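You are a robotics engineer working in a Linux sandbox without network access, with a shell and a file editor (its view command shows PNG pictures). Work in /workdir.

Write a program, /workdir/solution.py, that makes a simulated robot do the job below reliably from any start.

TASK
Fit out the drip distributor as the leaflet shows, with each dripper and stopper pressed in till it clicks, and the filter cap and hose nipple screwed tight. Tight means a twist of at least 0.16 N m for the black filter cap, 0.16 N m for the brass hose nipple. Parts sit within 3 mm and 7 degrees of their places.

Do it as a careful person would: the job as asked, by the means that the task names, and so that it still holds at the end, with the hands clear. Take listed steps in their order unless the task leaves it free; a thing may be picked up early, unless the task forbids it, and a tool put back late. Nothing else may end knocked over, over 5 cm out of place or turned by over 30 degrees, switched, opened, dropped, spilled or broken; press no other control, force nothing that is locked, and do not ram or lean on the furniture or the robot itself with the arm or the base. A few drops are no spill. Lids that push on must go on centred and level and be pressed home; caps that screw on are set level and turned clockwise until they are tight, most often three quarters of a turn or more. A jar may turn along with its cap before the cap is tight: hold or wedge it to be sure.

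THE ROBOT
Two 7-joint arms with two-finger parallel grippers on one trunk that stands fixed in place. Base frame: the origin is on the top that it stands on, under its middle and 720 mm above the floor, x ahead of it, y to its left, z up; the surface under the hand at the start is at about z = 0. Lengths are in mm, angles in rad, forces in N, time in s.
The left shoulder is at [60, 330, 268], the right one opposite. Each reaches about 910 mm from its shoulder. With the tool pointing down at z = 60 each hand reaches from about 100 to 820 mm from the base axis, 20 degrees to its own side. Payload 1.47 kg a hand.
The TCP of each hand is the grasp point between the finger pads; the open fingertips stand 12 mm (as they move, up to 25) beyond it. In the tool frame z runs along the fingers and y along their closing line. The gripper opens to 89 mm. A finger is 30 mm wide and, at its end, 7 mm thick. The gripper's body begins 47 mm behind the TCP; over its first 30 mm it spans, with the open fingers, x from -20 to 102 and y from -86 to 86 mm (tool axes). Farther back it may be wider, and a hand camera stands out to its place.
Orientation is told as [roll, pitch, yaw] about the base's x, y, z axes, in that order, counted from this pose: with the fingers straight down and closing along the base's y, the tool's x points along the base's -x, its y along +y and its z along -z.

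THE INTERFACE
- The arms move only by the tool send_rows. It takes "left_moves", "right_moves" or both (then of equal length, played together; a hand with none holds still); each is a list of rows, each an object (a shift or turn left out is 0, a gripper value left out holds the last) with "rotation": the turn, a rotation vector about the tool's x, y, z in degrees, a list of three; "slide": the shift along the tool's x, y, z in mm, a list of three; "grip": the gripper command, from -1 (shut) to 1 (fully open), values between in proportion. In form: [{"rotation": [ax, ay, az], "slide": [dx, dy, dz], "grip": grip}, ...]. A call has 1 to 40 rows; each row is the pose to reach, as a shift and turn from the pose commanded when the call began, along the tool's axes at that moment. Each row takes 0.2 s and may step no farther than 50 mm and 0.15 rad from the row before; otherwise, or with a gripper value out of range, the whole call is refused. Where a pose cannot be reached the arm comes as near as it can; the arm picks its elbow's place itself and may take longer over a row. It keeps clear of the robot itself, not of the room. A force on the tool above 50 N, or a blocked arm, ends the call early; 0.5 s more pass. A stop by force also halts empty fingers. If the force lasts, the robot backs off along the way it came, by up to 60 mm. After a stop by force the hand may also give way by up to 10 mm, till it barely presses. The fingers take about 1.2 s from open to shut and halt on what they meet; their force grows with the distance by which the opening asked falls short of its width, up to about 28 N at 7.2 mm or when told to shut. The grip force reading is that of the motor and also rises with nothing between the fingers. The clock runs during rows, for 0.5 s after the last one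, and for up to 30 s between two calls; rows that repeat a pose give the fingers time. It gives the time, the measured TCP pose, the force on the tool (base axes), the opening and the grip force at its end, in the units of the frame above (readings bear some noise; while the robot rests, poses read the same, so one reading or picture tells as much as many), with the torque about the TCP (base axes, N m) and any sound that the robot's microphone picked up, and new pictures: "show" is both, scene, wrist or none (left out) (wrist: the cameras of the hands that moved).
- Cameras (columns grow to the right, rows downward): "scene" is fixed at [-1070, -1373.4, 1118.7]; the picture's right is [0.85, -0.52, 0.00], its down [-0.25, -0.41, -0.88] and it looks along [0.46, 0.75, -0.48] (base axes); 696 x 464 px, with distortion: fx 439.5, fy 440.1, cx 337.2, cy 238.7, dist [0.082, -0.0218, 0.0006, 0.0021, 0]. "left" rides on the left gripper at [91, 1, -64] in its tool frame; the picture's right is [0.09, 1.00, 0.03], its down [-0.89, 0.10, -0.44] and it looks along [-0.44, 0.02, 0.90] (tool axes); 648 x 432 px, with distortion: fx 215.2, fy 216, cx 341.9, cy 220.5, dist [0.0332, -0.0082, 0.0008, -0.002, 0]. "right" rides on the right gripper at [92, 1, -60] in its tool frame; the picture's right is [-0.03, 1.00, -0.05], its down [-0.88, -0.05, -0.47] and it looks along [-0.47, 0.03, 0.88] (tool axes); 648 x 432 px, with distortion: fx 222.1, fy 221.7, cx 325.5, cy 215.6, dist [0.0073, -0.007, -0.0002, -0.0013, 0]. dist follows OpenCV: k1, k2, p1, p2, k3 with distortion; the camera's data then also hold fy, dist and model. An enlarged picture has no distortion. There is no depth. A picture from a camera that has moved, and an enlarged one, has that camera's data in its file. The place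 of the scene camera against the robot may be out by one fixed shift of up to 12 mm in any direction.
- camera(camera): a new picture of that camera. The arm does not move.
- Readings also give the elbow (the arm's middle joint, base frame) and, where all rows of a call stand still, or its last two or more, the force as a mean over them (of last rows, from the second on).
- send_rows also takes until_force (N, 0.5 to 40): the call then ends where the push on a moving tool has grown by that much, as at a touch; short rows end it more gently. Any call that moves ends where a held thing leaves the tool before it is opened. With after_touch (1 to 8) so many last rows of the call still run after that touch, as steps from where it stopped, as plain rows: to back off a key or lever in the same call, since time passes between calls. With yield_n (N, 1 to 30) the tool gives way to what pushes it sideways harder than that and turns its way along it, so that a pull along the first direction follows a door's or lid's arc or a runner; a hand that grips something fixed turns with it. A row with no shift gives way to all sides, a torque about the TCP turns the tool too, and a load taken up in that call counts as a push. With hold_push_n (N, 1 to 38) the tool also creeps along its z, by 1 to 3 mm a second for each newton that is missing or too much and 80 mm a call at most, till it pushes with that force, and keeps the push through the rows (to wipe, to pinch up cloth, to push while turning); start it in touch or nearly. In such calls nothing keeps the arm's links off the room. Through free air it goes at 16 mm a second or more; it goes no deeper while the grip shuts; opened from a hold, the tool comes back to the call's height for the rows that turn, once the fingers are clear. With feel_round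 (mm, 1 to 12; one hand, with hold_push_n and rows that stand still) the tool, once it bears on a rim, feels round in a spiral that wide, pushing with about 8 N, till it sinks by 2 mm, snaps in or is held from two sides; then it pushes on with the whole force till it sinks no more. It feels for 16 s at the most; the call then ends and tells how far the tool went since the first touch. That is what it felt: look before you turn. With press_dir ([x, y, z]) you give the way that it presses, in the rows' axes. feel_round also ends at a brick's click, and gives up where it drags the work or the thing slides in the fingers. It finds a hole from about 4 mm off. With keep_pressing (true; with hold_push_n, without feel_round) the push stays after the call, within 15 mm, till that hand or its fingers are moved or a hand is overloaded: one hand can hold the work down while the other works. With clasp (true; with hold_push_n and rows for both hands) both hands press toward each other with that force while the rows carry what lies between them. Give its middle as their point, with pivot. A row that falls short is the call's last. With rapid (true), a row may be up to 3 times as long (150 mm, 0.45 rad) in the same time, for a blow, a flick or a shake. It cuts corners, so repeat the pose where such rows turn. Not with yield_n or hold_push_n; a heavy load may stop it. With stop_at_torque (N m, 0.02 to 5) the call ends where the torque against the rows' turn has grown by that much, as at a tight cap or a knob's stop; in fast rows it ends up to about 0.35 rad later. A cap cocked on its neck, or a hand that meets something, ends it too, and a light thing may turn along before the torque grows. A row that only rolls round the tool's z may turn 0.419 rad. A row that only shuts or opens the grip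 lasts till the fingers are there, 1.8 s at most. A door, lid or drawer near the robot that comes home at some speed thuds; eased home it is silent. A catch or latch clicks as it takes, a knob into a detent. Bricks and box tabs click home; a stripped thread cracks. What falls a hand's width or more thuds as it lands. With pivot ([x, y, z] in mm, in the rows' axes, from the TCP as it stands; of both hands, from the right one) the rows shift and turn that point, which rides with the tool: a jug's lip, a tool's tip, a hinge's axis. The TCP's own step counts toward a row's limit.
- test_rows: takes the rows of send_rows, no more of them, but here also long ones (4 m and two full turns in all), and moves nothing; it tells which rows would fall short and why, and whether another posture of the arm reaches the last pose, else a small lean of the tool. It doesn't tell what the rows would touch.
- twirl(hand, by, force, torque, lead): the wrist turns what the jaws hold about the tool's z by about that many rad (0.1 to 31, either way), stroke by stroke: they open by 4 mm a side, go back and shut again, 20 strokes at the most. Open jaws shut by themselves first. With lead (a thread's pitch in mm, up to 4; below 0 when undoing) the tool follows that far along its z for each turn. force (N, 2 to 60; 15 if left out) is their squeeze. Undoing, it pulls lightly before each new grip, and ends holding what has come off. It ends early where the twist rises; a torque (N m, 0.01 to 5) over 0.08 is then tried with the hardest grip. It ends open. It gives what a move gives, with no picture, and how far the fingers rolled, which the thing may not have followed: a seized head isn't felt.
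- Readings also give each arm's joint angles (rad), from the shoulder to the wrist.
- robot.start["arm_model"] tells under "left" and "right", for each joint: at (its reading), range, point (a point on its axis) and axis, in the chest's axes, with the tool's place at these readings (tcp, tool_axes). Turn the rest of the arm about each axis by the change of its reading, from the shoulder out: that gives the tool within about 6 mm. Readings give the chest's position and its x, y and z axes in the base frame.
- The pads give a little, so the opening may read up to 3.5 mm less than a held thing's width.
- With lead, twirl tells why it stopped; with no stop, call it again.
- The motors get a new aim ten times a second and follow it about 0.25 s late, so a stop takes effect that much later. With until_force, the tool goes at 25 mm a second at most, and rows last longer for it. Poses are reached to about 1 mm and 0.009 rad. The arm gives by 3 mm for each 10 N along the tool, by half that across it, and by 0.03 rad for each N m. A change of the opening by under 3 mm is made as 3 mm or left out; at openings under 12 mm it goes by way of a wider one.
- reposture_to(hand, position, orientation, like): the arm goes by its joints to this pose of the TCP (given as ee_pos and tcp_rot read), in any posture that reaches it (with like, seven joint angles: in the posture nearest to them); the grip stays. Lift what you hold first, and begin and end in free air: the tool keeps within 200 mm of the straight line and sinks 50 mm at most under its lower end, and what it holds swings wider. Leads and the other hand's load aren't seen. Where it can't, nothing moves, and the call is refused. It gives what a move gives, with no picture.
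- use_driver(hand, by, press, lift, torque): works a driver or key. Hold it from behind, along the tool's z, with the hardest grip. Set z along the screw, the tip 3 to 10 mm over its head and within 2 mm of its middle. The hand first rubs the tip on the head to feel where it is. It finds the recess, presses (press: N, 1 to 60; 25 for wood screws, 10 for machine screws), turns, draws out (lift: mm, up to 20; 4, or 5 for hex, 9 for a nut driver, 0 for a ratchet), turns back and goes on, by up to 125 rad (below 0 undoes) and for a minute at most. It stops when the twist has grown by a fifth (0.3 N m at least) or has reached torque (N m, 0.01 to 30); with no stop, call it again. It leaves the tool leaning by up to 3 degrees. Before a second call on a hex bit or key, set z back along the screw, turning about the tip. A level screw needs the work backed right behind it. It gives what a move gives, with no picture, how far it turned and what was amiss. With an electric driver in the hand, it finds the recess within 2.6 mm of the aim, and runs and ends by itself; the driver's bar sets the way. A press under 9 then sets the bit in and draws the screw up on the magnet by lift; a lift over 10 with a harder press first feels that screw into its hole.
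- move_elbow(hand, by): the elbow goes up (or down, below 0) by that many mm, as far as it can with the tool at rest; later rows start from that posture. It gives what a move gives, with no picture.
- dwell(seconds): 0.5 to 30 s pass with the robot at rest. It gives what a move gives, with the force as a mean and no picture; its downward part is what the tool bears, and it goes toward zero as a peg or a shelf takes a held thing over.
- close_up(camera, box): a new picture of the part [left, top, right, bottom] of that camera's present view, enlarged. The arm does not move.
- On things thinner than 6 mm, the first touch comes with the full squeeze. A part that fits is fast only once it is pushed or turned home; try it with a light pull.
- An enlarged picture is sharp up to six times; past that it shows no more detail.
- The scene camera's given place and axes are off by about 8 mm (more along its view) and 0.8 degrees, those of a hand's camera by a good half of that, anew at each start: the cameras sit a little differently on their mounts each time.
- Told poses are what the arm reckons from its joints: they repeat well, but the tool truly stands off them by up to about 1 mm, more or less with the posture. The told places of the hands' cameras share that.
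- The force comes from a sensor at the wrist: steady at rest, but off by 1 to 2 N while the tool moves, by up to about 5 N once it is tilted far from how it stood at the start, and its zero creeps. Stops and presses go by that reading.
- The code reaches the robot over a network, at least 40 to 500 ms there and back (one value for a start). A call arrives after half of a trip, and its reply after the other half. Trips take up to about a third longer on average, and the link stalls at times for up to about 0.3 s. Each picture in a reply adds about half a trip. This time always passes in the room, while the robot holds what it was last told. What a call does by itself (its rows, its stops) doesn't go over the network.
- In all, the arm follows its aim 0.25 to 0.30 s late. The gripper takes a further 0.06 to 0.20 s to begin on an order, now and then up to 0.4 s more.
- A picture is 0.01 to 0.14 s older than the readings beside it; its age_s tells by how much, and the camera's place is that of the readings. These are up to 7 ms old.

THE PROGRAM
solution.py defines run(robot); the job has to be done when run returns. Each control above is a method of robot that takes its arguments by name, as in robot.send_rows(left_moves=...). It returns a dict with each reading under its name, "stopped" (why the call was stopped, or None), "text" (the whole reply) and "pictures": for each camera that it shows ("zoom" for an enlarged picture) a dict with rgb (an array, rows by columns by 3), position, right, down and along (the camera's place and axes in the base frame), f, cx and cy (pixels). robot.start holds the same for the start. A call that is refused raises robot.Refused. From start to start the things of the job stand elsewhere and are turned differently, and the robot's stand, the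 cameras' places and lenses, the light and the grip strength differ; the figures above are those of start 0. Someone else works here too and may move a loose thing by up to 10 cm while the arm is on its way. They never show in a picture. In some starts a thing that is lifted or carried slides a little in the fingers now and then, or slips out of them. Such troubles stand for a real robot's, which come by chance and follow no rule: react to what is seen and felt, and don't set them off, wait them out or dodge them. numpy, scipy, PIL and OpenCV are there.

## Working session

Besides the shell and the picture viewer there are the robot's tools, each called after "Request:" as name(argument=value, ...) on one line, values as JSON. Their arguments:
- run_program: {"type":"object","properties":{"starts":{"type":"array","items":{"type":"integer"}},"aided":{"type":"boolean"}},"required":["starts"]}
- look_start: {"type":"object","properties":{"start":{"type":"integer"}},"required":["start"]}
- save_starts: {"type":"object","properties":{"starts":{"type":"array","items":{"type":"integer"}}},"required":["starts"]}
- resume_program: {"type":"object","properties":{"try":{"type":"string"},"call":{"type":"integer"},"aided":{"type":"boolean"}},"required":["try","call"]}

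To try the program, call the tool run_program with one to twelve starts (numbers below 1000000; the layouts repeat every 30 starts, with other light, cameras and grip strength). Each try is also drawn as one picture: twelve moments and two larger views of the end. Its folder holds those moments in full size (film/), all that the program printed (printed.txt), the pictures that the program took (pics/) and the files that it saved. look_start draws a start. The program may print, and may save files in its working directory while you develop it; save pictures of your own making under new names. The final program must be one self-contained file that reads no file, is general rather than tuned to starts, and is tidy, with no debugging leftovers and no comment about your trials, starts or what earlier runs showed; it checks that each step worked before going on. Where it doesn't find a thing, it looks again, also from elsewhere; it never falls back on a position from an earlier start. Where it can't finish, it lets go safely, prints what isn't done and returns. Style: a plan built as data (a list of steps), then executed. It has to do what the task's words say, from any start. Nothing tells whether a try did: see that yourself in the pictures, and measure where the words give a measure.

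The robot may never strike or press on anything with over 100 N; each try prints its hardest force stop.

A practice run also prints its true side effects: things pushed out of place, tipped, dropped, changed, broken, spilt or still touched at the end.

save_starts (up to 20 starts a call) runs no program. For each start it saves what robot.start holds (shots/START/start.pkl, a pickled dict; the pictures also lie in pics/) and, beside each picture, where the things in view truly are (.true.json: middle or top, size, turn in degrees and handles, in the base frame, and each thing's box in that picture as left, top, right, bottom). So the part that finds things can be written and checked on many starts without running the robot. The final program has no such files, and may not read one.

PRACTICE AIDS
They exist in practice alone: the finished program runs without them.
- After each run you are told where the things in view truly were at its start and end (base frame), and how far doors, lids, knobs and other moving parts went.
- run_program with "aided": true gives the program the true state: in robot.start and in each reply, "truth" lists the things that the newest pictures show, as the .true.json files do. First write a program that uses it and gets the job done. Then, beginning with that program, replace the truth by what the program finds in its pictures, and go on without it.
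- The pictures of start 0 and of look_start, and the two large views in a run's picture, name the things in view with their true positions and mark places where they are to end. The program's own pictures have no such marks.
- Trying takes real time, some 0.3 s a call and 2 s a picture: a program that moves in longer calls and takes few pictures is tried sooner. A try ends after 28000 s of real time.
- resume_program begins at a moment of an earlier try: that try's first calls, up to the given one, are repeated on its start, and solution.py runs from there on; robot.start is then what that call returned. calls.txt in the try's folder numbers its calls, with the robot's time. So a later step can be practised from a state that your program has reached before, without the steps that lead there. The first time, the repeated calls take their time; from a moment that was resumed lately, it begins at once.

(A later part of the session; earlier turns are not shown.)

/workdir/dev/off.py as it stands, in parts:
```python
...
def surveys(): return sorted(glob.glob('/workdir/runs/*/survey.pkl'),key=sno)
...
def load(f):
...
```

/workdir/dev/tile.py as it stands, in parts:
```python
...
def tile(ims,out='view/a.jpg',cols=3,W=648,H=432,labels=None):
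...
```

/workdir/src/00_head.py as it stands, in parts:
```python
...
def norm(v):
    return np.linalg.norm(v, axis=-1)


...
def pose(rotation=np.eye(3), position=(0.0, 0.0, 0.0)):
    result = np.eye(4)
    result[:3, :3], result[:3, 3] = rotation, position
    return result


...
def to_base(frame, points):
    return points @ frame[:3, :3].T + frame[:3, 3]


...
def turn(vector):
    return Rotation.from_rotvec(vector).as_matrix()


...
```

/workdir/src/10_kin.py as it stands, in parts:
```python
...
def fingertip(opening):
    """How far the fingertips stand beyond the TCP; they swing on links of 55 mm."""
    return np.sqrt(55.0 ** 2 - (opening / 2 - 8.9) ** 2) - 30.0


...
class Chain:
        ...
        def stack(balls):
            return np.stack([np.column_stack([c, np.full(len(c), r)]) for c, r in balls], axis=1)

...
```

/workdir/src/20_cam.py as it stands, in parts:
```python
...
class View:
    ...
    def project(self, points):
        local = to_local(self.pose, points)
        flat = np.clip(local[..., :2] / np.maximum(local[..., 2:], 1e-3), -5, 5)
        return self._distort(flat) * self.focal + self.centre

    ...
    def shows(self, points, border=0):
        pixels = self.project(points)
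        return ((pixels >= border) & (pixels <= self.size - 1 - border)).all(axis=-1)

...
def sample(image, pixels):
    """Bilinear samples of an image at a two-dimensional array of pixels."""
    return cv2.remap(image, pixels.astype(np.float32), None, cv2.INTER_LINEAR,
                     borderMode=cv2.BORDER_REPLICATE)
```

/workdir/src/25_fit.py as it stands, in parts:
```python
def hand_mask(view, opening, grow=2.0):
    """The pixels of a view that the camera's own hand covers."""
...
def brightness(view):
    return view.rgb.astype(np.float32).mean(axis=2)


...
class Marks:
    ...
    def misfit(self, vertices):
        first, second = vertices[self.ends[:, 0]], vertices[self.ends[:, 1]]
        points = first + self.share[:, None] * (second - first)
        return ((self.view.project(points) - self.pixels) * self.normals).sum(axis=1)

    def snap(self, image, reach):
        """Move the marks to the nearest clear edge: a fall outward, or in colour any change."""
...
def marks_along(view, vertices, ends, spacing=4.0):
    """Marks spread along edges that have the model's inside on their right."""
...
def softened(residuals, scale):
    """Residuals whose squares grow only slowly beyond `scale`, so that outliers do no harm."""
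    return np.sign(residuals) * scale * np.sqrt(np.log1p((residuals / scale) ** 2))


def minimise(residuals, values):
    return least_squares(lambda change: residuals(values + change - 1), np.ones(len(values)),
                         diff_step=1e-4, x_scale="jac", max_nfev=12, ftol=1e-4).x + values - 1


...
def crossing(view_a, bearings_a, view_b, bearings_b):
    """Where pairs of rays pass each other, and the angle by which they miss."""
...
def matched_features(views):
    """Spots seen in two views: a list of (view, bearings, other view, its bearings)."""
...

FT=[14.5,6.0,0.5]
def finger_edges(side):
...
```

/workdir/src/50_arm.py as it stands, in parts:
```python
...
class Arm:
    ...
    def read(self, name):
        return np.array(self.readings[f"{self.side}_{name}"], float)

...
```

```bash
cd /workdir && cat dev/x4.py dev/off.py dev/tile.py dev/truth.py dev/ortho.py dev/t1.py dev/t2.py
```

```text
import pickle,time
class Room:
    def ball_gap(self,b):
        return (b[...,2]-b[...,3]-305)[:,4:].min(1)
SURVEY=[(330,330,480,0),(400,70,480,-10),(170,70,480,-120),(420,580,480,-20),(280,800,480,90),(60,640,480,150)]
def run(robot):
    t0=time.time()
    rd=dict(robot.start); room=Room()
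    A={s:Arm(robot,s,rd,room) for s in('left','right')}; A['left'].other=A['right'];A['right'].other=A['left']
    for a in A.values():
        a.move(shifted(a.tool,UP*(400-a.tool[2,3])),40)
    D={'wide':{'left':[],'right':[]},'zoom':[],'finger':{'left':[],'right':[]},'start':{k:v for k,v in robot.start.items() if k!='truth'},'truth':{},'post':{'left':[],'right':[]}}
    def park(a,s): a.travel_to_any([pose(attitude(90*s),[60,s*680,420])])
    park(A['right'],-1)
    done={}
    for n,s in(('left',1),('right',-1)):
        a=A[n]
        for i,(x,y,z,h) in enumerate(SURVEY):
            eye=np.array([x,y*s,z]); a.travel_to_any([a.looking(eye,h*s)])
            v=a.look(); D['wide'][n].append(v); D['post'][n].append((A['left'].posture,A['right'].posture))
            T=rd['truth']; T=T['things'] if isinstance(T,dict) else T
            for t in T:
                k=(t['name'],tuple(np.round(np.array(t['centre'])/8))); D['truth'][k]=t
                c=np.array(t['centre'])
                if t['name'].split()[-1] in('dripper','stopper','nipple','filter','cap') and norm(c[:2]-eye[:2])<230 and done.get(k,0)<2:
                    done[k]=done.get(k,0)+1; D['zoom'].append((n,t,a.close_up(c,60)))
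            if i in(0,4):
                for sg in(-1,1): D['finger'][n].append(a.close_up(to_base(a.tool,np.array([0,sg*47,0.])),50))
        park(a,s)
    D['truth']=list(D['truth'].values())
    def raw(o):
        if isinstance(o,View): return dict(rgb=o.rgb,right=o.told[:3,0],down=o.told[:3,1],along=o.told[:3,2],position=o.told[:3,3],f=o.focal[0],fy=o.focal[1],cx=o.centre[0],cy=o.centre[1],dist=o.distortion)
        if isinstance(o,dict): return {k:raw(v) for k,v in o.items()}
        if isinstance(o,(list,tuple)): return [raw(v) for v in o]
        return o
    pickle.dump(raw(D),open('survey.pkl','wb')); print(round(time.time()-t0))
import sys,glob,pickle,time,os,types
sys.path.insert(0,'/workdir/dev')
_src=''.join(open(f).read() for f in sorted(glob.glob('/workdir/src/*.py')))
open(f'/tmp/sol_{os.getpid()}.py','w').write(_src)
S=types.ModuleType('sol'); sys.modules['sol']=S; exec(compile(_src,f'/tmp/sol_{os.getpid()}.py','exec'),S.__dict__)
globals().update({k:v for k,v in S.__dict__.items() if not k.startswith('__')})
from tile import tile
np.set_printoptions(precision=2,suppress=True,linewidth=170)
def surveys(): return sorted(glob.glob('/workdir/runs/*/survey.pkl'),key=sno)
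def sno(f): return int(f.split('_start')[1].split('/')[0])
def load(f):
    if isinstance(f,int): f=[g for g in surveys() if sno(g)==f][-1]
    D=pickle.load(open(f,'rb')); st=D['start']; D['mount']={}; D['no']=sno(f)
    for s in('left','right'):
        m=Mount(); v=View(st['pictures'][s],m)
        m.told=np.linalg.inv(pose(Rotation.from_euler('xyz',st[s+'_tcp_rot']).as_matrix()@attitude(180),st[s+'_ee_pos']))@v.told
        D['mount'][s]=m; D['wide'][s]=[View(p,m) for p in D['wide'][s]]; D['finger'][s]=[View(p,m) for p in D['finger'][s]]
    D['zoom']=[(t,View(p,D['mount'][s])) for s,t,p in D['zoom']]
    D['table']=np.median([t['centre'][2]-t['size'][2]/2 for t in D['truth'] if t.get('tilt')==0 and 'dripper' not in t['name'] and 'stopper' not in t['name']])
    return D
def draw(marks,verts=None,im=None,gam=1):
    im=(255*(marks.view.rgb[:,:,::-1]/255.)**gam).astype('uint8') if im is None else im
    for p in marks.pixels: cv2.circle(im,tuple(np.round(p).astype(int).tolist()),1,(0,0,255),-1)
    if verts is not None:
        for p in marks.pixels+marks.misfit(verts)[:,None]*marks.normals: cv2.circle(im,tuple(np.round(p).astype(int).tolist()),1,(0,255,0),-1)
    return im
import sys,cv2,glob,numpy as np,os
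def tile(ims,out='view/a.jpg',cols=3,W=648,H=432,labels=None):
    T=[]
    for i,im in enumerate(ims):
        k=min(W/im.shape[1],H/im.shape[0]); im=cv2.resize(im,None,fx=k,fy=k,interpolation=cv2.INTER_AREA if k<1 else cv2.INTER_CUBIC)
        if im.ndim==2: im=np.dstack([im]*3)
        t=np.zeros((H,W,3),np.uint8); t[:im.shape[0],:im.shape[1]]=im[:H,:W]
        if labels: cv2.putText(t,str(labels[i]),(4,20),0,.6,(0,255,255),2)
        T.append(t)
    cols=min(cols,len(T))
    while len(T)%cols: T.append(T[0]*0)
    cv2.imwrite(out,np.vstack([np.hstack(T[i:i+cols]) for i in range(0,len(T),cols)]),[1,92])
if __name__=='__main__':
    run=sorted(glob.glob('/workdir/runs/'+sys.argv[1]+'*'))[-1]; cols=int(sys.argv[2]); W=int(sys.argv[3])
    fs=[f for n in sys.argv[4:] for f in sorted(glob.glob(f'{run}/pics/{int(n):03d}_*.png')+glob.glob(f'{run}/pics/{int(n):03d}_*.jpg'))]
    tile([cv2.imread(f)[::-1,::-1] for f in fs],cols=cols,W=W,H=W*2//3,labels=[os.path.basename(f) for f in fs])
import json,glob,pickle
def things(s):
    out={}
    for f in glob.glob(f'/workdir/shots/{s}/pics/*.true.json'):
        for t in json.load(open(f))['things']:
            out[(t['name'],tuple(t.get('centre',t.get('top',[0]))))]=t
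    return list(out.values())
def start(s): return pickle.load(open(f'/workdir/shots/{s}/start.pkl','rb'))
if __name__=='__main__':
  for s in range(10):
    d=start(s)
    print('---',s,d['left_ee_pos'],d['right_ee_pos'], d['pictures']['scene']['position'])
    for t in sorted(things(s),key=lambda t:t['name']):
        print('  ',{k:v for k,v in t.items() if k!='box'}.values())
import sys,cv2,numpy as np,json,pickle
sys.path.insert(0,'dev')
from tile import tile
def proj(c,P):
    q=(P-c['position'])@np.array([c['right'],c['down'],c['along']]).T
    x,y=q[...,0]/q[...,2],q[...,1]/q[...,2];k1,k2,p1,p2,_=c.get('dist',[0]*5);r=x*x+y*y;d=1+k1*r+k2*r*r
    return np.stack([c['cx']+c['f']*(x*d+2*p1*x*y+p2*(r+2*x*x)),c['cy']+c.get('fy',c['f'])*(y*d+p1*(r+2*y*y)+2*p2*x*y)],-1)
def ortho(f,p,eu,ev,ur,vr,k,g,gam=.7):
    c=json.load(open(f+'.json'));im=cv2.imread(f+'.png')
    u,v=np.meshgrid(np.arange(ur[0],ur[1],1/k),np.arange(vr[0],vr[1],1/k))
    o=cv2.remap(im,proj(c,np.array(p)+u[...,None]*np.array(eu)+v[...,None]*np.array(ev)).astype('f'),None,2)
    o=(255*(o/255.)**gam).astype('uint8');o0=o.copy()
    for a in range(ur[0],ur[1],g): cv2.line(o,(int((a-ur[0])*k),0),(int((a-ur[0])*k),3000),(0,255,0) if a else (255,0,0))
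    for a in range(vr[0],vr[1],g): cv2.line(o,(0,int((a-vr[0])*k)),(3000,int((a-vr[0])*k)),(0,255,0) if a else (255,0,0))
    o=cv2.addWeighted(o,.4,o0,.6,0)
    for a in range(ur[0],ur[1],g):cv2.putText(o,str(a),(int((a-ur[0])*k),12),0,.4,(0,0,255))
    for a in range(vr[0],vr[1],g):cv2.putText(o,str(a),(0,int((a-vr[0])*k)),0,.4,(0,0,255))
    return o
exec(open('dev/off.py').read())
for f in surveys():
    D=load(f)
    for s in('left','right'):
        t=time.time(); m=D['mount'][s]; pairs=matched_features(D['wide'][s]); F=list(zip((-1,1,-1,1),D['finger'][s]))
        def tz():
            P=np.vstack([crossing(*p)[0] for p in pairs]); z=P[:,2]; z=z[abs(z)<25]; c=np.median(z)
            for w in(6,3,2,2,2): c=z[abs(z-c)<w].mean()
            return round(c-D['table'],1)
        v0,_=calibrate(m,pairs,[]); z0=tz(); v1,fi=calibrate(m,[],F); z1=tz();e1=np.median(abs(np.concatenate([a.misfit(b) for a,b in fi])))
        v2,fi=calibrate(m,pairs,F); e=np.median(abs(np.concatenate([a.misfit(b) for a,b in fi])))
        print(D['no'],s[0],sum(len(p[1]) for p in pairs),v0-v2,v1-v2,z0,z1,tz(),e1.round(2),e.round(2),np.median(abs(np.concatenate([crossing(*p)[1]*220 for p in pairs]))).round(2),round(time.time()-t,1))
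exec(open('dev/off.py').read())
ims=[]
for n,s in((28,'left'),(3,'right'),(21,'right')):
    D=load(n); m=D['mount'][s]; F=list(zip((-1,1,-1,1),D['finger'][s])); v,fi=calibrate(m,[],F)
    ims+=[draw(a,b,gam=.6) for a,b in fi]
    print(D['start'][s+'_width'],[round(t['centre'][2]-t['size'][2]/2,1) for t in D['truth'] if t.get('tilt')==0])
tile(ims,cols=4,W=480,H=320)
```

View /workdir/start0/pics/000_scene.png

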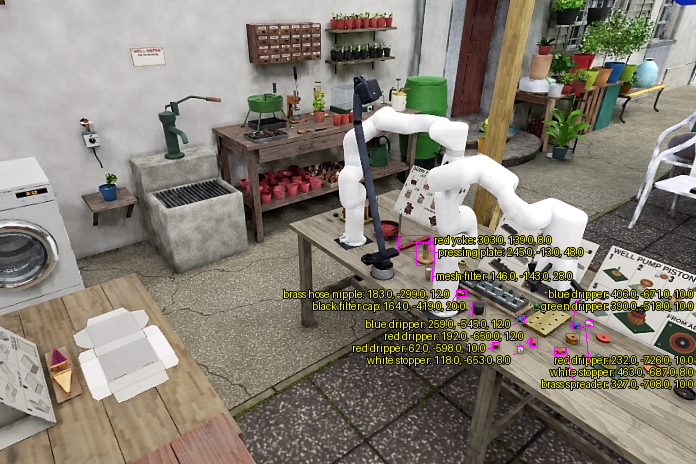

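```bash
cd /workdir && cat > dev/t3.py <<'E'
exec(open('dev/off.py').read())
D=load(int(sys.argv[1]))
ims=[v.rgb[:,:,::-1] for s in('left','right') for v in D['wide'][s]]
tile(ims,cols=3,W=648,H=432,labels=list(range(12)))
E
python3 dev/t3.py 0
```

```text
(no output)
```

View /workdir/view/a.jpg

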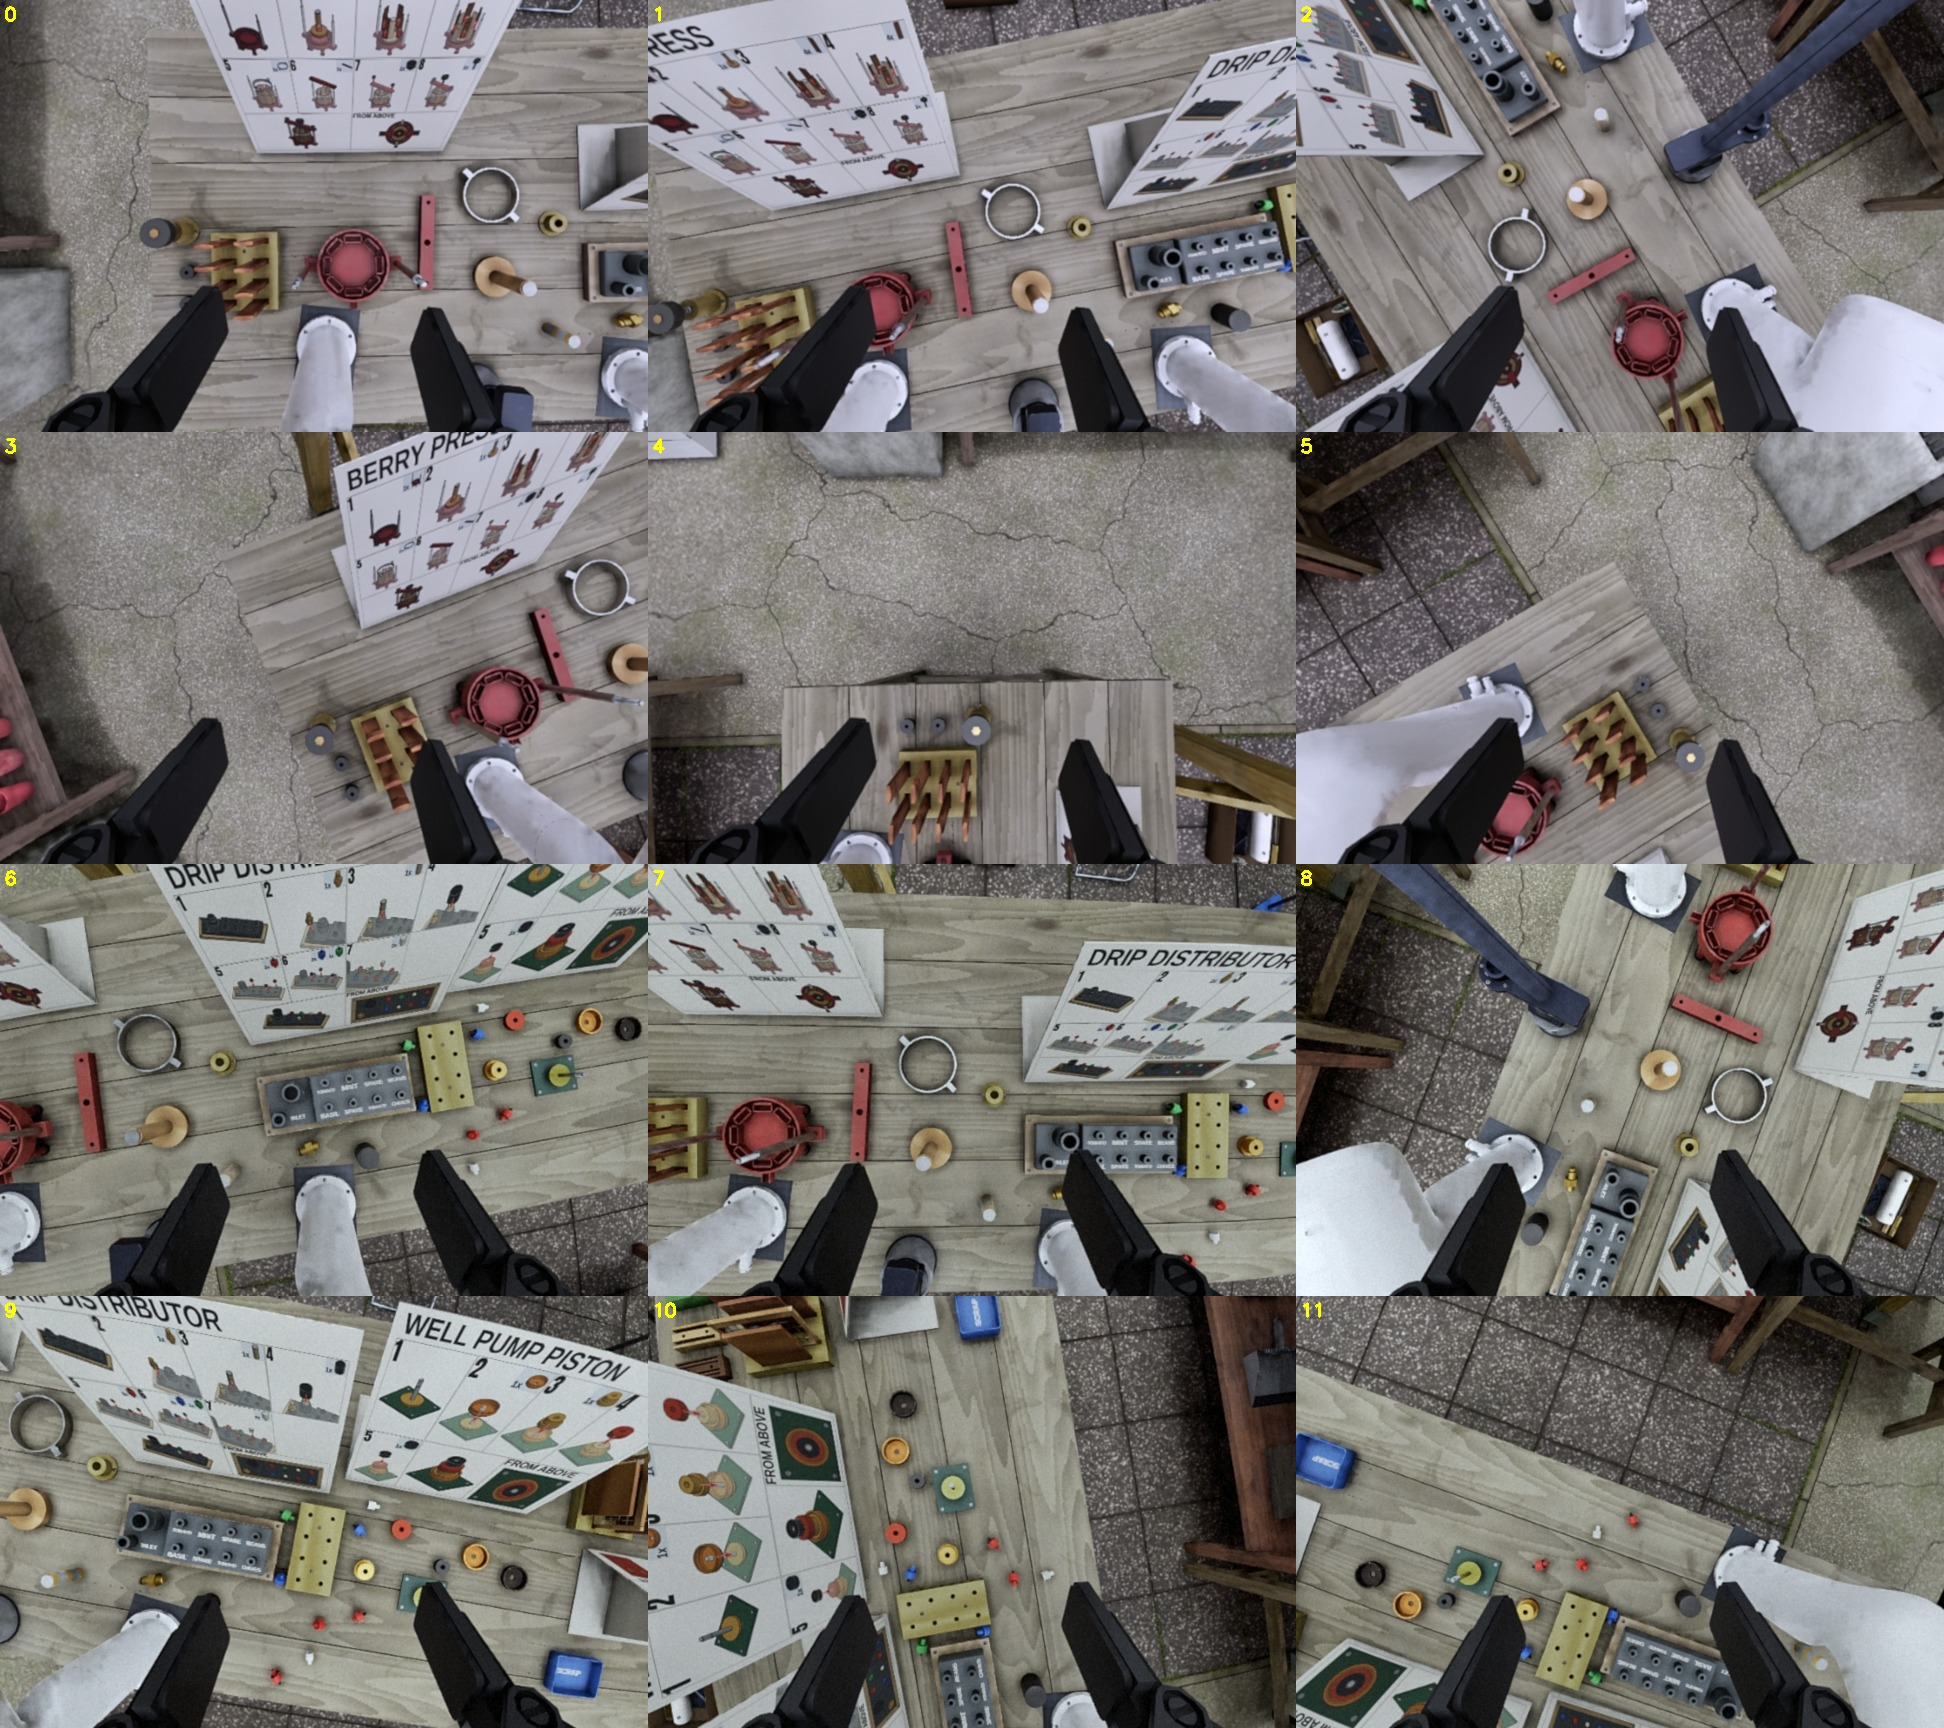

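```bash
cd /workdir && python3 - <<'E'
import re
s=open('src/25_fit.py').read()
i=s.index('FT=[14.5')
s=s[:i]+'''FT=[15.0,0.0]
def finger_edges(side):
    """The far edge and the tip edge of an open finger's inner face, in tool axes."""
    y, tip = FULL_OPENING / 2, fingertip(FULL_OPENING) - FT[1]
    ends = np.array([[-FT[0], y, tip - 32], [-FT[0], y, tip - 5], [-9, y, tip], [9, y, tip]])
    return ends[::side] * [1, side, 1]


def calibrate(views, pairs):
    """Correct a camera's place from its own open fingers and from spots seen twice."""
    def apply(values):
        views[0].mount.correction = pose(turn(np.radians(values[3:])), values[:3])

    def residuals(values):
        apply(values)
        parts = [values / [5, 5, 5, 0.5, 0.5, 0.5]]
        parts += [softened(crossing(*pair)[1] * 220, reach / 4) for pair in pairs]
        parts += [3 * marks.strength * softened(marks.misfit(edges), reach / 4)
                  for marks, edges in fingers]
        return np.concatenate(parts)

    behind = np.sort([brightness(view) for view in views], axis=0)[-2:].mean(axis=0)
    dark = -np.minimum(behind, 0.75 * np.median(behind))
    values = np.zeros(6)
    for reach in (28, 12, 5, 2):
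        apply(values)
        outlines = [to_base(views[0].tool, finger_edges(side)) for side in (1, -1)]
        fingers = [(marks_along(views[0], edges, np.arange(4).reshape(2, 2), 1.5).snap(dark, reach),
                    edges) for edges in outlines][:NF[0]]
        values = minimise(residuals, values)
    apply(values)
    return values, fingers, dark
NF=[2]

'''
open('src/25_fit.py','w').write(s)
E
cat > dev/t1.py <<'E'
exec(open('dev/off.py').read())
ims=[];R=[]
for f in surveys():
    D=load(f)
    for s in('left','right'):
        t=time.time(); m=D['mount'][s]; V=D['wide'][s]; pairs=matched_features(V)
        def tz():
            P=np.vstack([crossing(*p)[0] for p in pairs]); z=P[:,2]; z=z[abs(z)<25]; c=np.median(z)
            for w in(6,3,2,2,2): c=z[abs(z-c)<w].mean()
            return round(c-D['table'],1)
        NF[0]=0; v0,_,_=calibrate(V,pairs); z0=tz(); c0=(m.told@m.correction)[:3,3]
        NF[0]=2; v2,fi,dark=calibrate(V,pairs); e=np.median(abs(np.concatenate([a.misfit(b) for a,b in fi]))); c2=(m.told@m.correction)[:3,3]
        im=np.dstack([(-dark*255/-dark.min()).astype('uint8')]*3)
        for a,b in fi:
            for p in a.pixels: im[int(round(p[1])),int(round(p[0]))]=(0,0,255)
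        ims.append(im[260:400,160:500]); R.append(c0-c2)
        print(D['no'],s[0],sum(len(p[1]) for p in pairs),v2,c0-c2,(v0-v2)[3:],z0,tz(),e.round(2),np.median(abs(np.concatenate([crossing(*p)[1]*220 for p in pairs]))).round(2),round(time.time()-t,1))
print(np.mean(R,0),np.std(R,0))
tile(ims[::3],cols=2,W=680,H=280)
E
python3 dev/t1.py
```

```text
0 l 2771 [ 1.73  1.29  6.22  0.06 -0.33  0.01] [ 3.25  2.43 -3.89] [-0.02 -0.05  0.17] 2.5 -2.1 0.09 0.34 1.2
0 r 2012 [-0.48  3.8   5.62 -0.17  0.01  0.28] [ 2.41  0.3  -4.87] [ 0.   -0.01  0.01] 8.0 4.4 0.06 0.17 1.2
1 l 2113 [ 2.52 -4.29 -3.47  0.14 -0.24 -0.46] [-2.57  0.02  2.91] [ 0.06 -0.01 -0.03] -5.9 -2.7 0.12 0.13 1.1
1 r 1838 [ 4.89 -1.67  7.05  0.51 -0.21 -0.33] [ 2.32  1.07 -5.45] [ 0.01 -0.04 -0.03] 16.7 12.3 0.09 0.14 1.1
3 l 1623 [ 1.58 -1.65 -4.3  -0.25 -0.38  0.04] [-2.94  0.01  3.16] [0.05 0.   0.  ] -5.0 -0.9 0.06 0.1 1.2
3 r 1653 [-0.74  1.23  7.69  0.7  -0.44  0.29] [ 3.38  0.35 -6.77] [ 0.02 -0.01  0.01] 6.1 -1.3 0.06 0.08 1.1
5 l 1418 [ 3.65 -1.43 -2.09 -0.2   0.31  0.47] [-1.46  0.2   1.36] [0.02 0.   0.02] 5.5 6.4 0.08 0.11 1.1
5 r 1416 [-2.56 -1.32  5.82 -0.06 -0.11  0.33] [ 3.01  0.   -5.77] [ 0.03 -0.01 -0.04] 16.2 8.9 0.06 0.09 1.1
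7 l 959 [-0.61  0.06 -2.68 -0.06  0.09  0.43] [-1.87  0.3   2.25] [0.05 0.   0.07] -4.9 -1.8 0.08 0.21 1.0
7 r 1516 [-0.59  3.94 -2.28  0.33  0.16  0.32] [-1.71  0.39  1.19] [ 0.04 -0.01  0.01] -3.3 -2.0 0.07 0.11 1.1
8 l 1588 [-3.13 -6.86 -8.37 -0.15 -0.17 -0.15] [-5.    0.36  7.  ] [ 0.03 -0.    0.04] -9.2 -1.6 0.07 0.12 1.1
8 r 1439 [-0.84  2.4   2.29  0.09  0.26  0.03] [ 1.02  0.45 -1.8 ] [-0.   -0.01  0.02] 1.3 -0.8 0.05 0.18 1.0
9 l 1721 [-0.24  1.99 -1.32  0.17  0.09 -0.34] [-1.7   0.78  0.67] [ 0.05 -0.02  0.01] -1.9 -1.3 0.05 0.16 1.0
9 r 2032 [ 1.76  2.36 -1.69 -0.24 -0.08  0.33] [-0.97 -0.02  1.06] [ 0.03 -0.   -0.01] -3.4 -2.1 0.08 0.14 1.1
15 l 1407 [-0.83 -0.73  6.79 -0.28 -0.21  0.25] [ 2.13  0.61 -6.19] [ 0.04 -0.    0.12] 5.5 -1.6 0.06 0.22 1.1
15 r 2049 [-0.86  4.69 -2.67 -0.41  0.25 -0.46] [-2.68 -0.47  0.73] [0.17 0.03 0.01] -4.1 -2.7 0.07 0.28 1.1
16 l 1642 [-1.32 -2.98  2.19 -0.68 -0.33 -0.06] [ 0.49 -0.11 -2.85] [0.06 0.   0.  ] 3.3 0.4 0.06 0.22 1.1
16 r 1341 [-2.37 -1.14 10.5   0.14  0.33  0.25] [ 5.47  0.68 -9.61] [ 0.   -0.03 -0.06] 16.3 9.1 0.05 0.17 1.1
21 l 1682 [-1.78 -0.7  -0.58  0.03 -0.54  0.06] [-1.37  0.27 -0.42] [ 0.07 -0.01  0.  ] -1.2 -1.6 0.07 0.21 1.1
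21 r 1888 [ 0.11 -1.47 10.2  -0.23 -0.12 -0.11] [  5.97   0.79 -11.25] [-0.01 -0.03  0.02] 10.4 -2.6 0.05 0.23 1.2
28 l 1329 [-9.07  1.98 18.78 -0.35  0.12 -0.32] [  9.7   -0.48 -15.45] [-0.    0.01 -0.05] 16.4 -2.3 0.05 0.16 1.2
28 r 1934 [ 1.82  1.06  4.71 -0.1  -0.01  0.13] [ 1.43  0.08 -4.18] [ 0.05 -0.   -0.01] 3.0 -1.5 0.06 0.14 1.1
[ 0.83  0.36 -2.64] [3.41 0.59 5.21]
```

View /workdir/view/a.jpg

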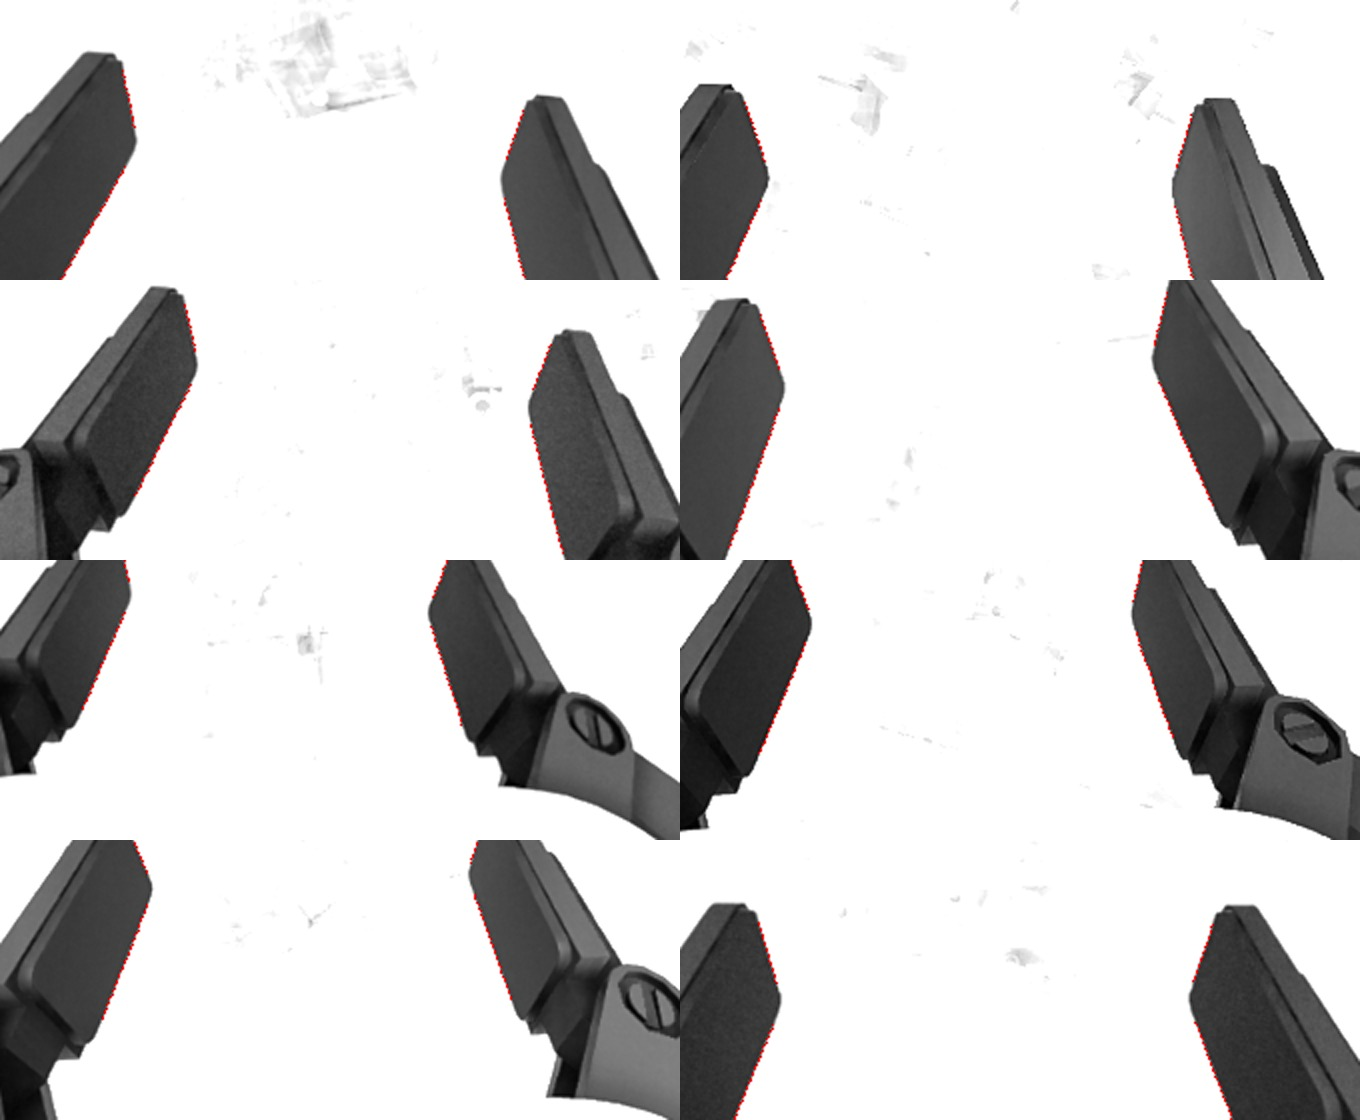

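```bash
cd /workdir && python3 - <<'E'
s=open('src/25_fit.py').read()
s=s.replace("FT=[15.0,0.0]","FT=[15.0,0.0,0.0]").replace("y, tip = FULL_OPENING / 2, fingertip(FULL_OPENING) - FT[1]","y, tip = FULL_OPENING / 2 + FT[2], fingertip(FULL_OPENING) - FT[1]")
open('src/25_fit.py','w').write(s)
E
cat > dev/t1.py <<'E'
exec(open('dev/off.py').read())
def table_height(views):
    x,y=np.meshgrid(np.arange(-100,600,2.),np.arange(-1000,1000,2.),indexing='ij')
    G=[]
    for v in views:
        g=np.log(brightness(v)+10); g=cv2.GaussianBlur(g,(0,0),.7)-cv2.GaussianBlur(g,(0,0),2.5); g/=np.sqrt(cv2.GaussianBlur(g*g,(0,0),4)+1e-4)
        g[hand_mask(v,88.8,6)]=0; g[[0,-1]]=0; g[:,[0,-1]]=0; G.append(g)
    zs=np.arange(-22,14,2.);sc=[]
    P=np.stack([x,y,0*x],-1)[::3,::3]
    for z in zs:
        W=np.array([sample(g,v.project(P+UP*z)) for g,v in zip(G,views)]); sc.append((W.sum(0)**2-(W**2).sum(0)).sum())
    i=int(np.clip(np.argmax(sc),1,len(sc)-2));a,b,c=sc[i-1:i+2]
    return zs[i]+(c-a)/(2*b-a-c)
DS=[load(f) for f in surveys()]
items=[]
for D in DS:
    for s in('left','right'):
        V=D['wide'][s]; pairs=matched_features(V); NF[0]=0; v0=calibrate(V,pairs)[0]; items.append((D,s,V,pairs,v0))
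NF[0]=2
for ft in eval(sys.argv[1]):
    FT[:]=ft; R=[]
    for D,s,V,pairs,v0 in items:
        v2,fi,_=calibrate(V,pairs)
        far=np.mean([a.misfit(b)[np.abs(b[a.ends[:,0]]-b[a.ends[:,1]])@np.ones(3)*0+norm(b[a.ends[:,0]]-b[a.ends[:,1]])>20].mean() for a,b in fi])
        R.append([*(v0-v2)[:2],v2[2],table_height(V)-D['table'],far])
    R=np.array(R);print(ft,np.median(R,0),R.std(0))
print(R.T)
E
python3 dev/t1.py "[(15,0,0),(15,0,.6),(14,0,.6),(15,1,.6)]"
```

```text
(15, 0, 0) [ 0.26  0.7   2.24 -2.11 -0.  ] [0.78 0.56 6.15 0.84 0.01]
(15, 0, 0.6) [ 0.19  1.4   0.69 -1.54 -0.01] [0.73 0.53 6.23 1.1  0.01]
(14, 0, 0.6) [ 0.17  2.29  0.21 -2.27 -0.01] [0.71 0.53 6.23 1.36 0.01]
(15, 1, 0.6) [ 0.15  0.82 -0.18 -0.02 -0.  ] [0.74 0.51 6.23 0.99 0.01]
[[  2.48   0.38  -0.13   1.1   -0.52   0.59   0.35   0.14  -0.1    0.15  -0.29   0.37   0.54   0.04   0.69  -0.62   0.     1.12   0.1    0.36  -1.5    0.14]
 [ -0.56   0.47   1.4    1.14   0.76   0.75   0.58   0.83   0.57   0.95   0.82   0.2    1.07   0.66   1.42   2.06   1.31   0.87   1.3    0.4    0.42   0.99]
 [  3.89   3.29  -5.94   4.65  -6.83   5.43  -4.55   3.43  -5.14  -4.7  -10.89  -0.12  -3.74  -4.12   4.46  -5.13  -0.25   8.19  -2.93   7.93  16.61   2.42]
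 [ -0.86  -0.23  -0.36  -2.07   1.83   0.11   0.53  -0.27   0.86  -0.02   0.38   1.37   1.93   0.27  -0.12   0.85  -0.02  -2.26   0.2   -0.64  -0.11  -0.03]
 [ -0.01  -0.    -0.02  -0.    -0.01  -0.    -0.    -0.    -0.01  -0.    -0.    -0.    -0.01  -0.01  -0.01  -0.03  -0.02   0.     0.    -0.     0.    -0.  ]]
```

```bash
cd /workdir && python3 - <<'E'
s=open('src/25_fit.py').read()
i=s.index('FT=[15.0')
s=s[:i]+'''def pad_edges(side):
    """The far edge and the tip edge of an open finger's pad, in tool axes."""
    y, tip = FULL_OPENING / 2, fingertip(FULL_OPENING) - 1.45
    ends = np.array([[-14.8, y, tip - 32], [-14.8, y, tip - 5], [-9, y, tip], [9, y, tip]])
    return ends[::side] * [1, side, 1]


def calibrate(views):
    """Correct a camera's place from its own open fingers and from spots seen twice."""
    def apply(values):
        views[0].mount.correction = pose(turn(np.radians(values[3:])), values[:3])

    def residuals(values):
        apply(values)
        parts = [values / [5, 5, 8, 0.5, 0.5, 0.5]]
        parts += [softened(crossing(*pair)[1] * 220, reach / 4) for pair in pairs]
        parts += [3 * marks.strength * softened(marks.misfit(edges), reach / 4)
                  for marks, edges in zip(fingers, outlines)]
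        return np.concatenate(parts)

    pairs, values = matched_features(views), np.zeros(6)
    lightest = np.max([brightness(view) for view in views], axis=0)
    dark = -np.minimum(lightest, 0.7 * np.median(lightest))
    outlines = [to_base(views[0].tool, pad_edges(side)) for side in (1, -1)]
    for reach in (28, 12, 5, 2):
        apply(values)
        fingers = [marks_along(views[0], edges, np.arange(4).reshape(2, 2), 1.5).snap(dark, reach)
                   for edges in outlines]
        values = minimise(residuals, values)
    apply(values)


def level_grid(low, high, step, z=0.0):
    x, y = np.meshgrid(*(np.arange(a, b, float(step)) for a, b in zip(low, high)), indexing="ij")
    return np.stack([x, y, np.full_like(x, z)], axis=-1)


def texture(view):
    """The fine pattern of a picture, free of lighting; zero on the hand and outside."""
    grey = np.log(brightness(view) + 10)
    fine = cv2.GaussianBlur(grey, (0, 0), 0.7) - cv2.GaussianBlur(grey, (0, 0), 2.5)
    fine /= np.sqrt(cv2.GaussianBlur(fine * fine, (0, 0), 4) + 1e-4)
    fine[hand_mask(view, FULL_OPENING, grow=6.0)] = 0
    return np.pad(fine[1:-1, 1:-1], 1)


def table_height(views):
    """The level at which the pictures' patterns agree best."""
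    grid, levels = level_grid((-100, -1000), (600, 1000), 5), np.arange(-24.0, 18, 2)
    patterns, agreement = [texture(view) for view in views], []
    for z in levels:
        seen = np.array([sample(pattern, view.project(grid + UP * z))
                         for pattern, view in zip(patterns, views)])
        agreement.append((seen.sum(axis=0) ** 2 - (seen ** 2).sum(axis=0)).sum())
    best = np.argmax(agreement[1:-1])
    below, top, above = agreement[best:best + 3]
    return float(levels[best + 1] + (above - below) / (2 * top - below - above))


'''
open('src/25_fit.py','w').write(s)
s=open('dev/off.py').read()
s+='''
def cal(f):
    D=load(f); c=f'/tmp/cal_{D["no"]}.pkl'
    if not os.path.exists(c):
        for s in('left','right'): calibrate(D['wide'][s])
        pickle.dump(({s:D['mount'][s].correction for s in('left','right')},table_height(D['wide']['left']+D['wide']['right'])),open(c,'wb'))
    C,D['z']=pickle.load(open(c,'rb'))
    for s in C: D['mount'][s].correction=C[s]
    D['views']=D['wide']['left']+D['wide']['right']
    return D
'''
open('dev/off.py','w').write(s)
E
cat > dev/t3.py <<'E'
exec(open('dev/off.py').read())
ims=[];L=[]
for f in surveys():
    D=cal(f); print(D['no'],round(D['z'],1),D['table'],end=' | ')
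    G=level_grid((-120,-900),(680,900),2,D['z'])[::-1,::-1]
    W=[];I=[]
    for v in D['views']:
        p=v.project(G); free=sample((~hand_mask(v,88.8,6)).astype('f'),p)*v.shows(G)
        rgb=v.rgb/np.median(v.rgb.reshape(-1,3),0)*130
        I.append(sample(rgb,p)); W.append(free/(1+norm(G-v.pose[:3,3])))
    k=np.argmax(W,0); im=np.take_along_axis(np.array(I),k[None,...,None],0)[0]
    ims.append(np.clip(im,0,255).astype('uint8')[:,:,::-1]);L.append(D['no'])
tile(ims[1:],cols=2,W=900,H=400,labels=L[1:])
E
python3 dev/t3.py
```

```text
0 0.4 0.0 | 1 -7.7 -7.0 | 3 -5.3 -6.0 | 5 -7.3 -7.5 | 7 -1.0 -1.0 | 8 -9.0 -9.5 | 9 -4.8 -5.0 | 15 -5.4 -5.5 | 16 -9.7 -9.5 | 21 -10.0 -9.5 | 28 -3.3 -2.5 | 
```

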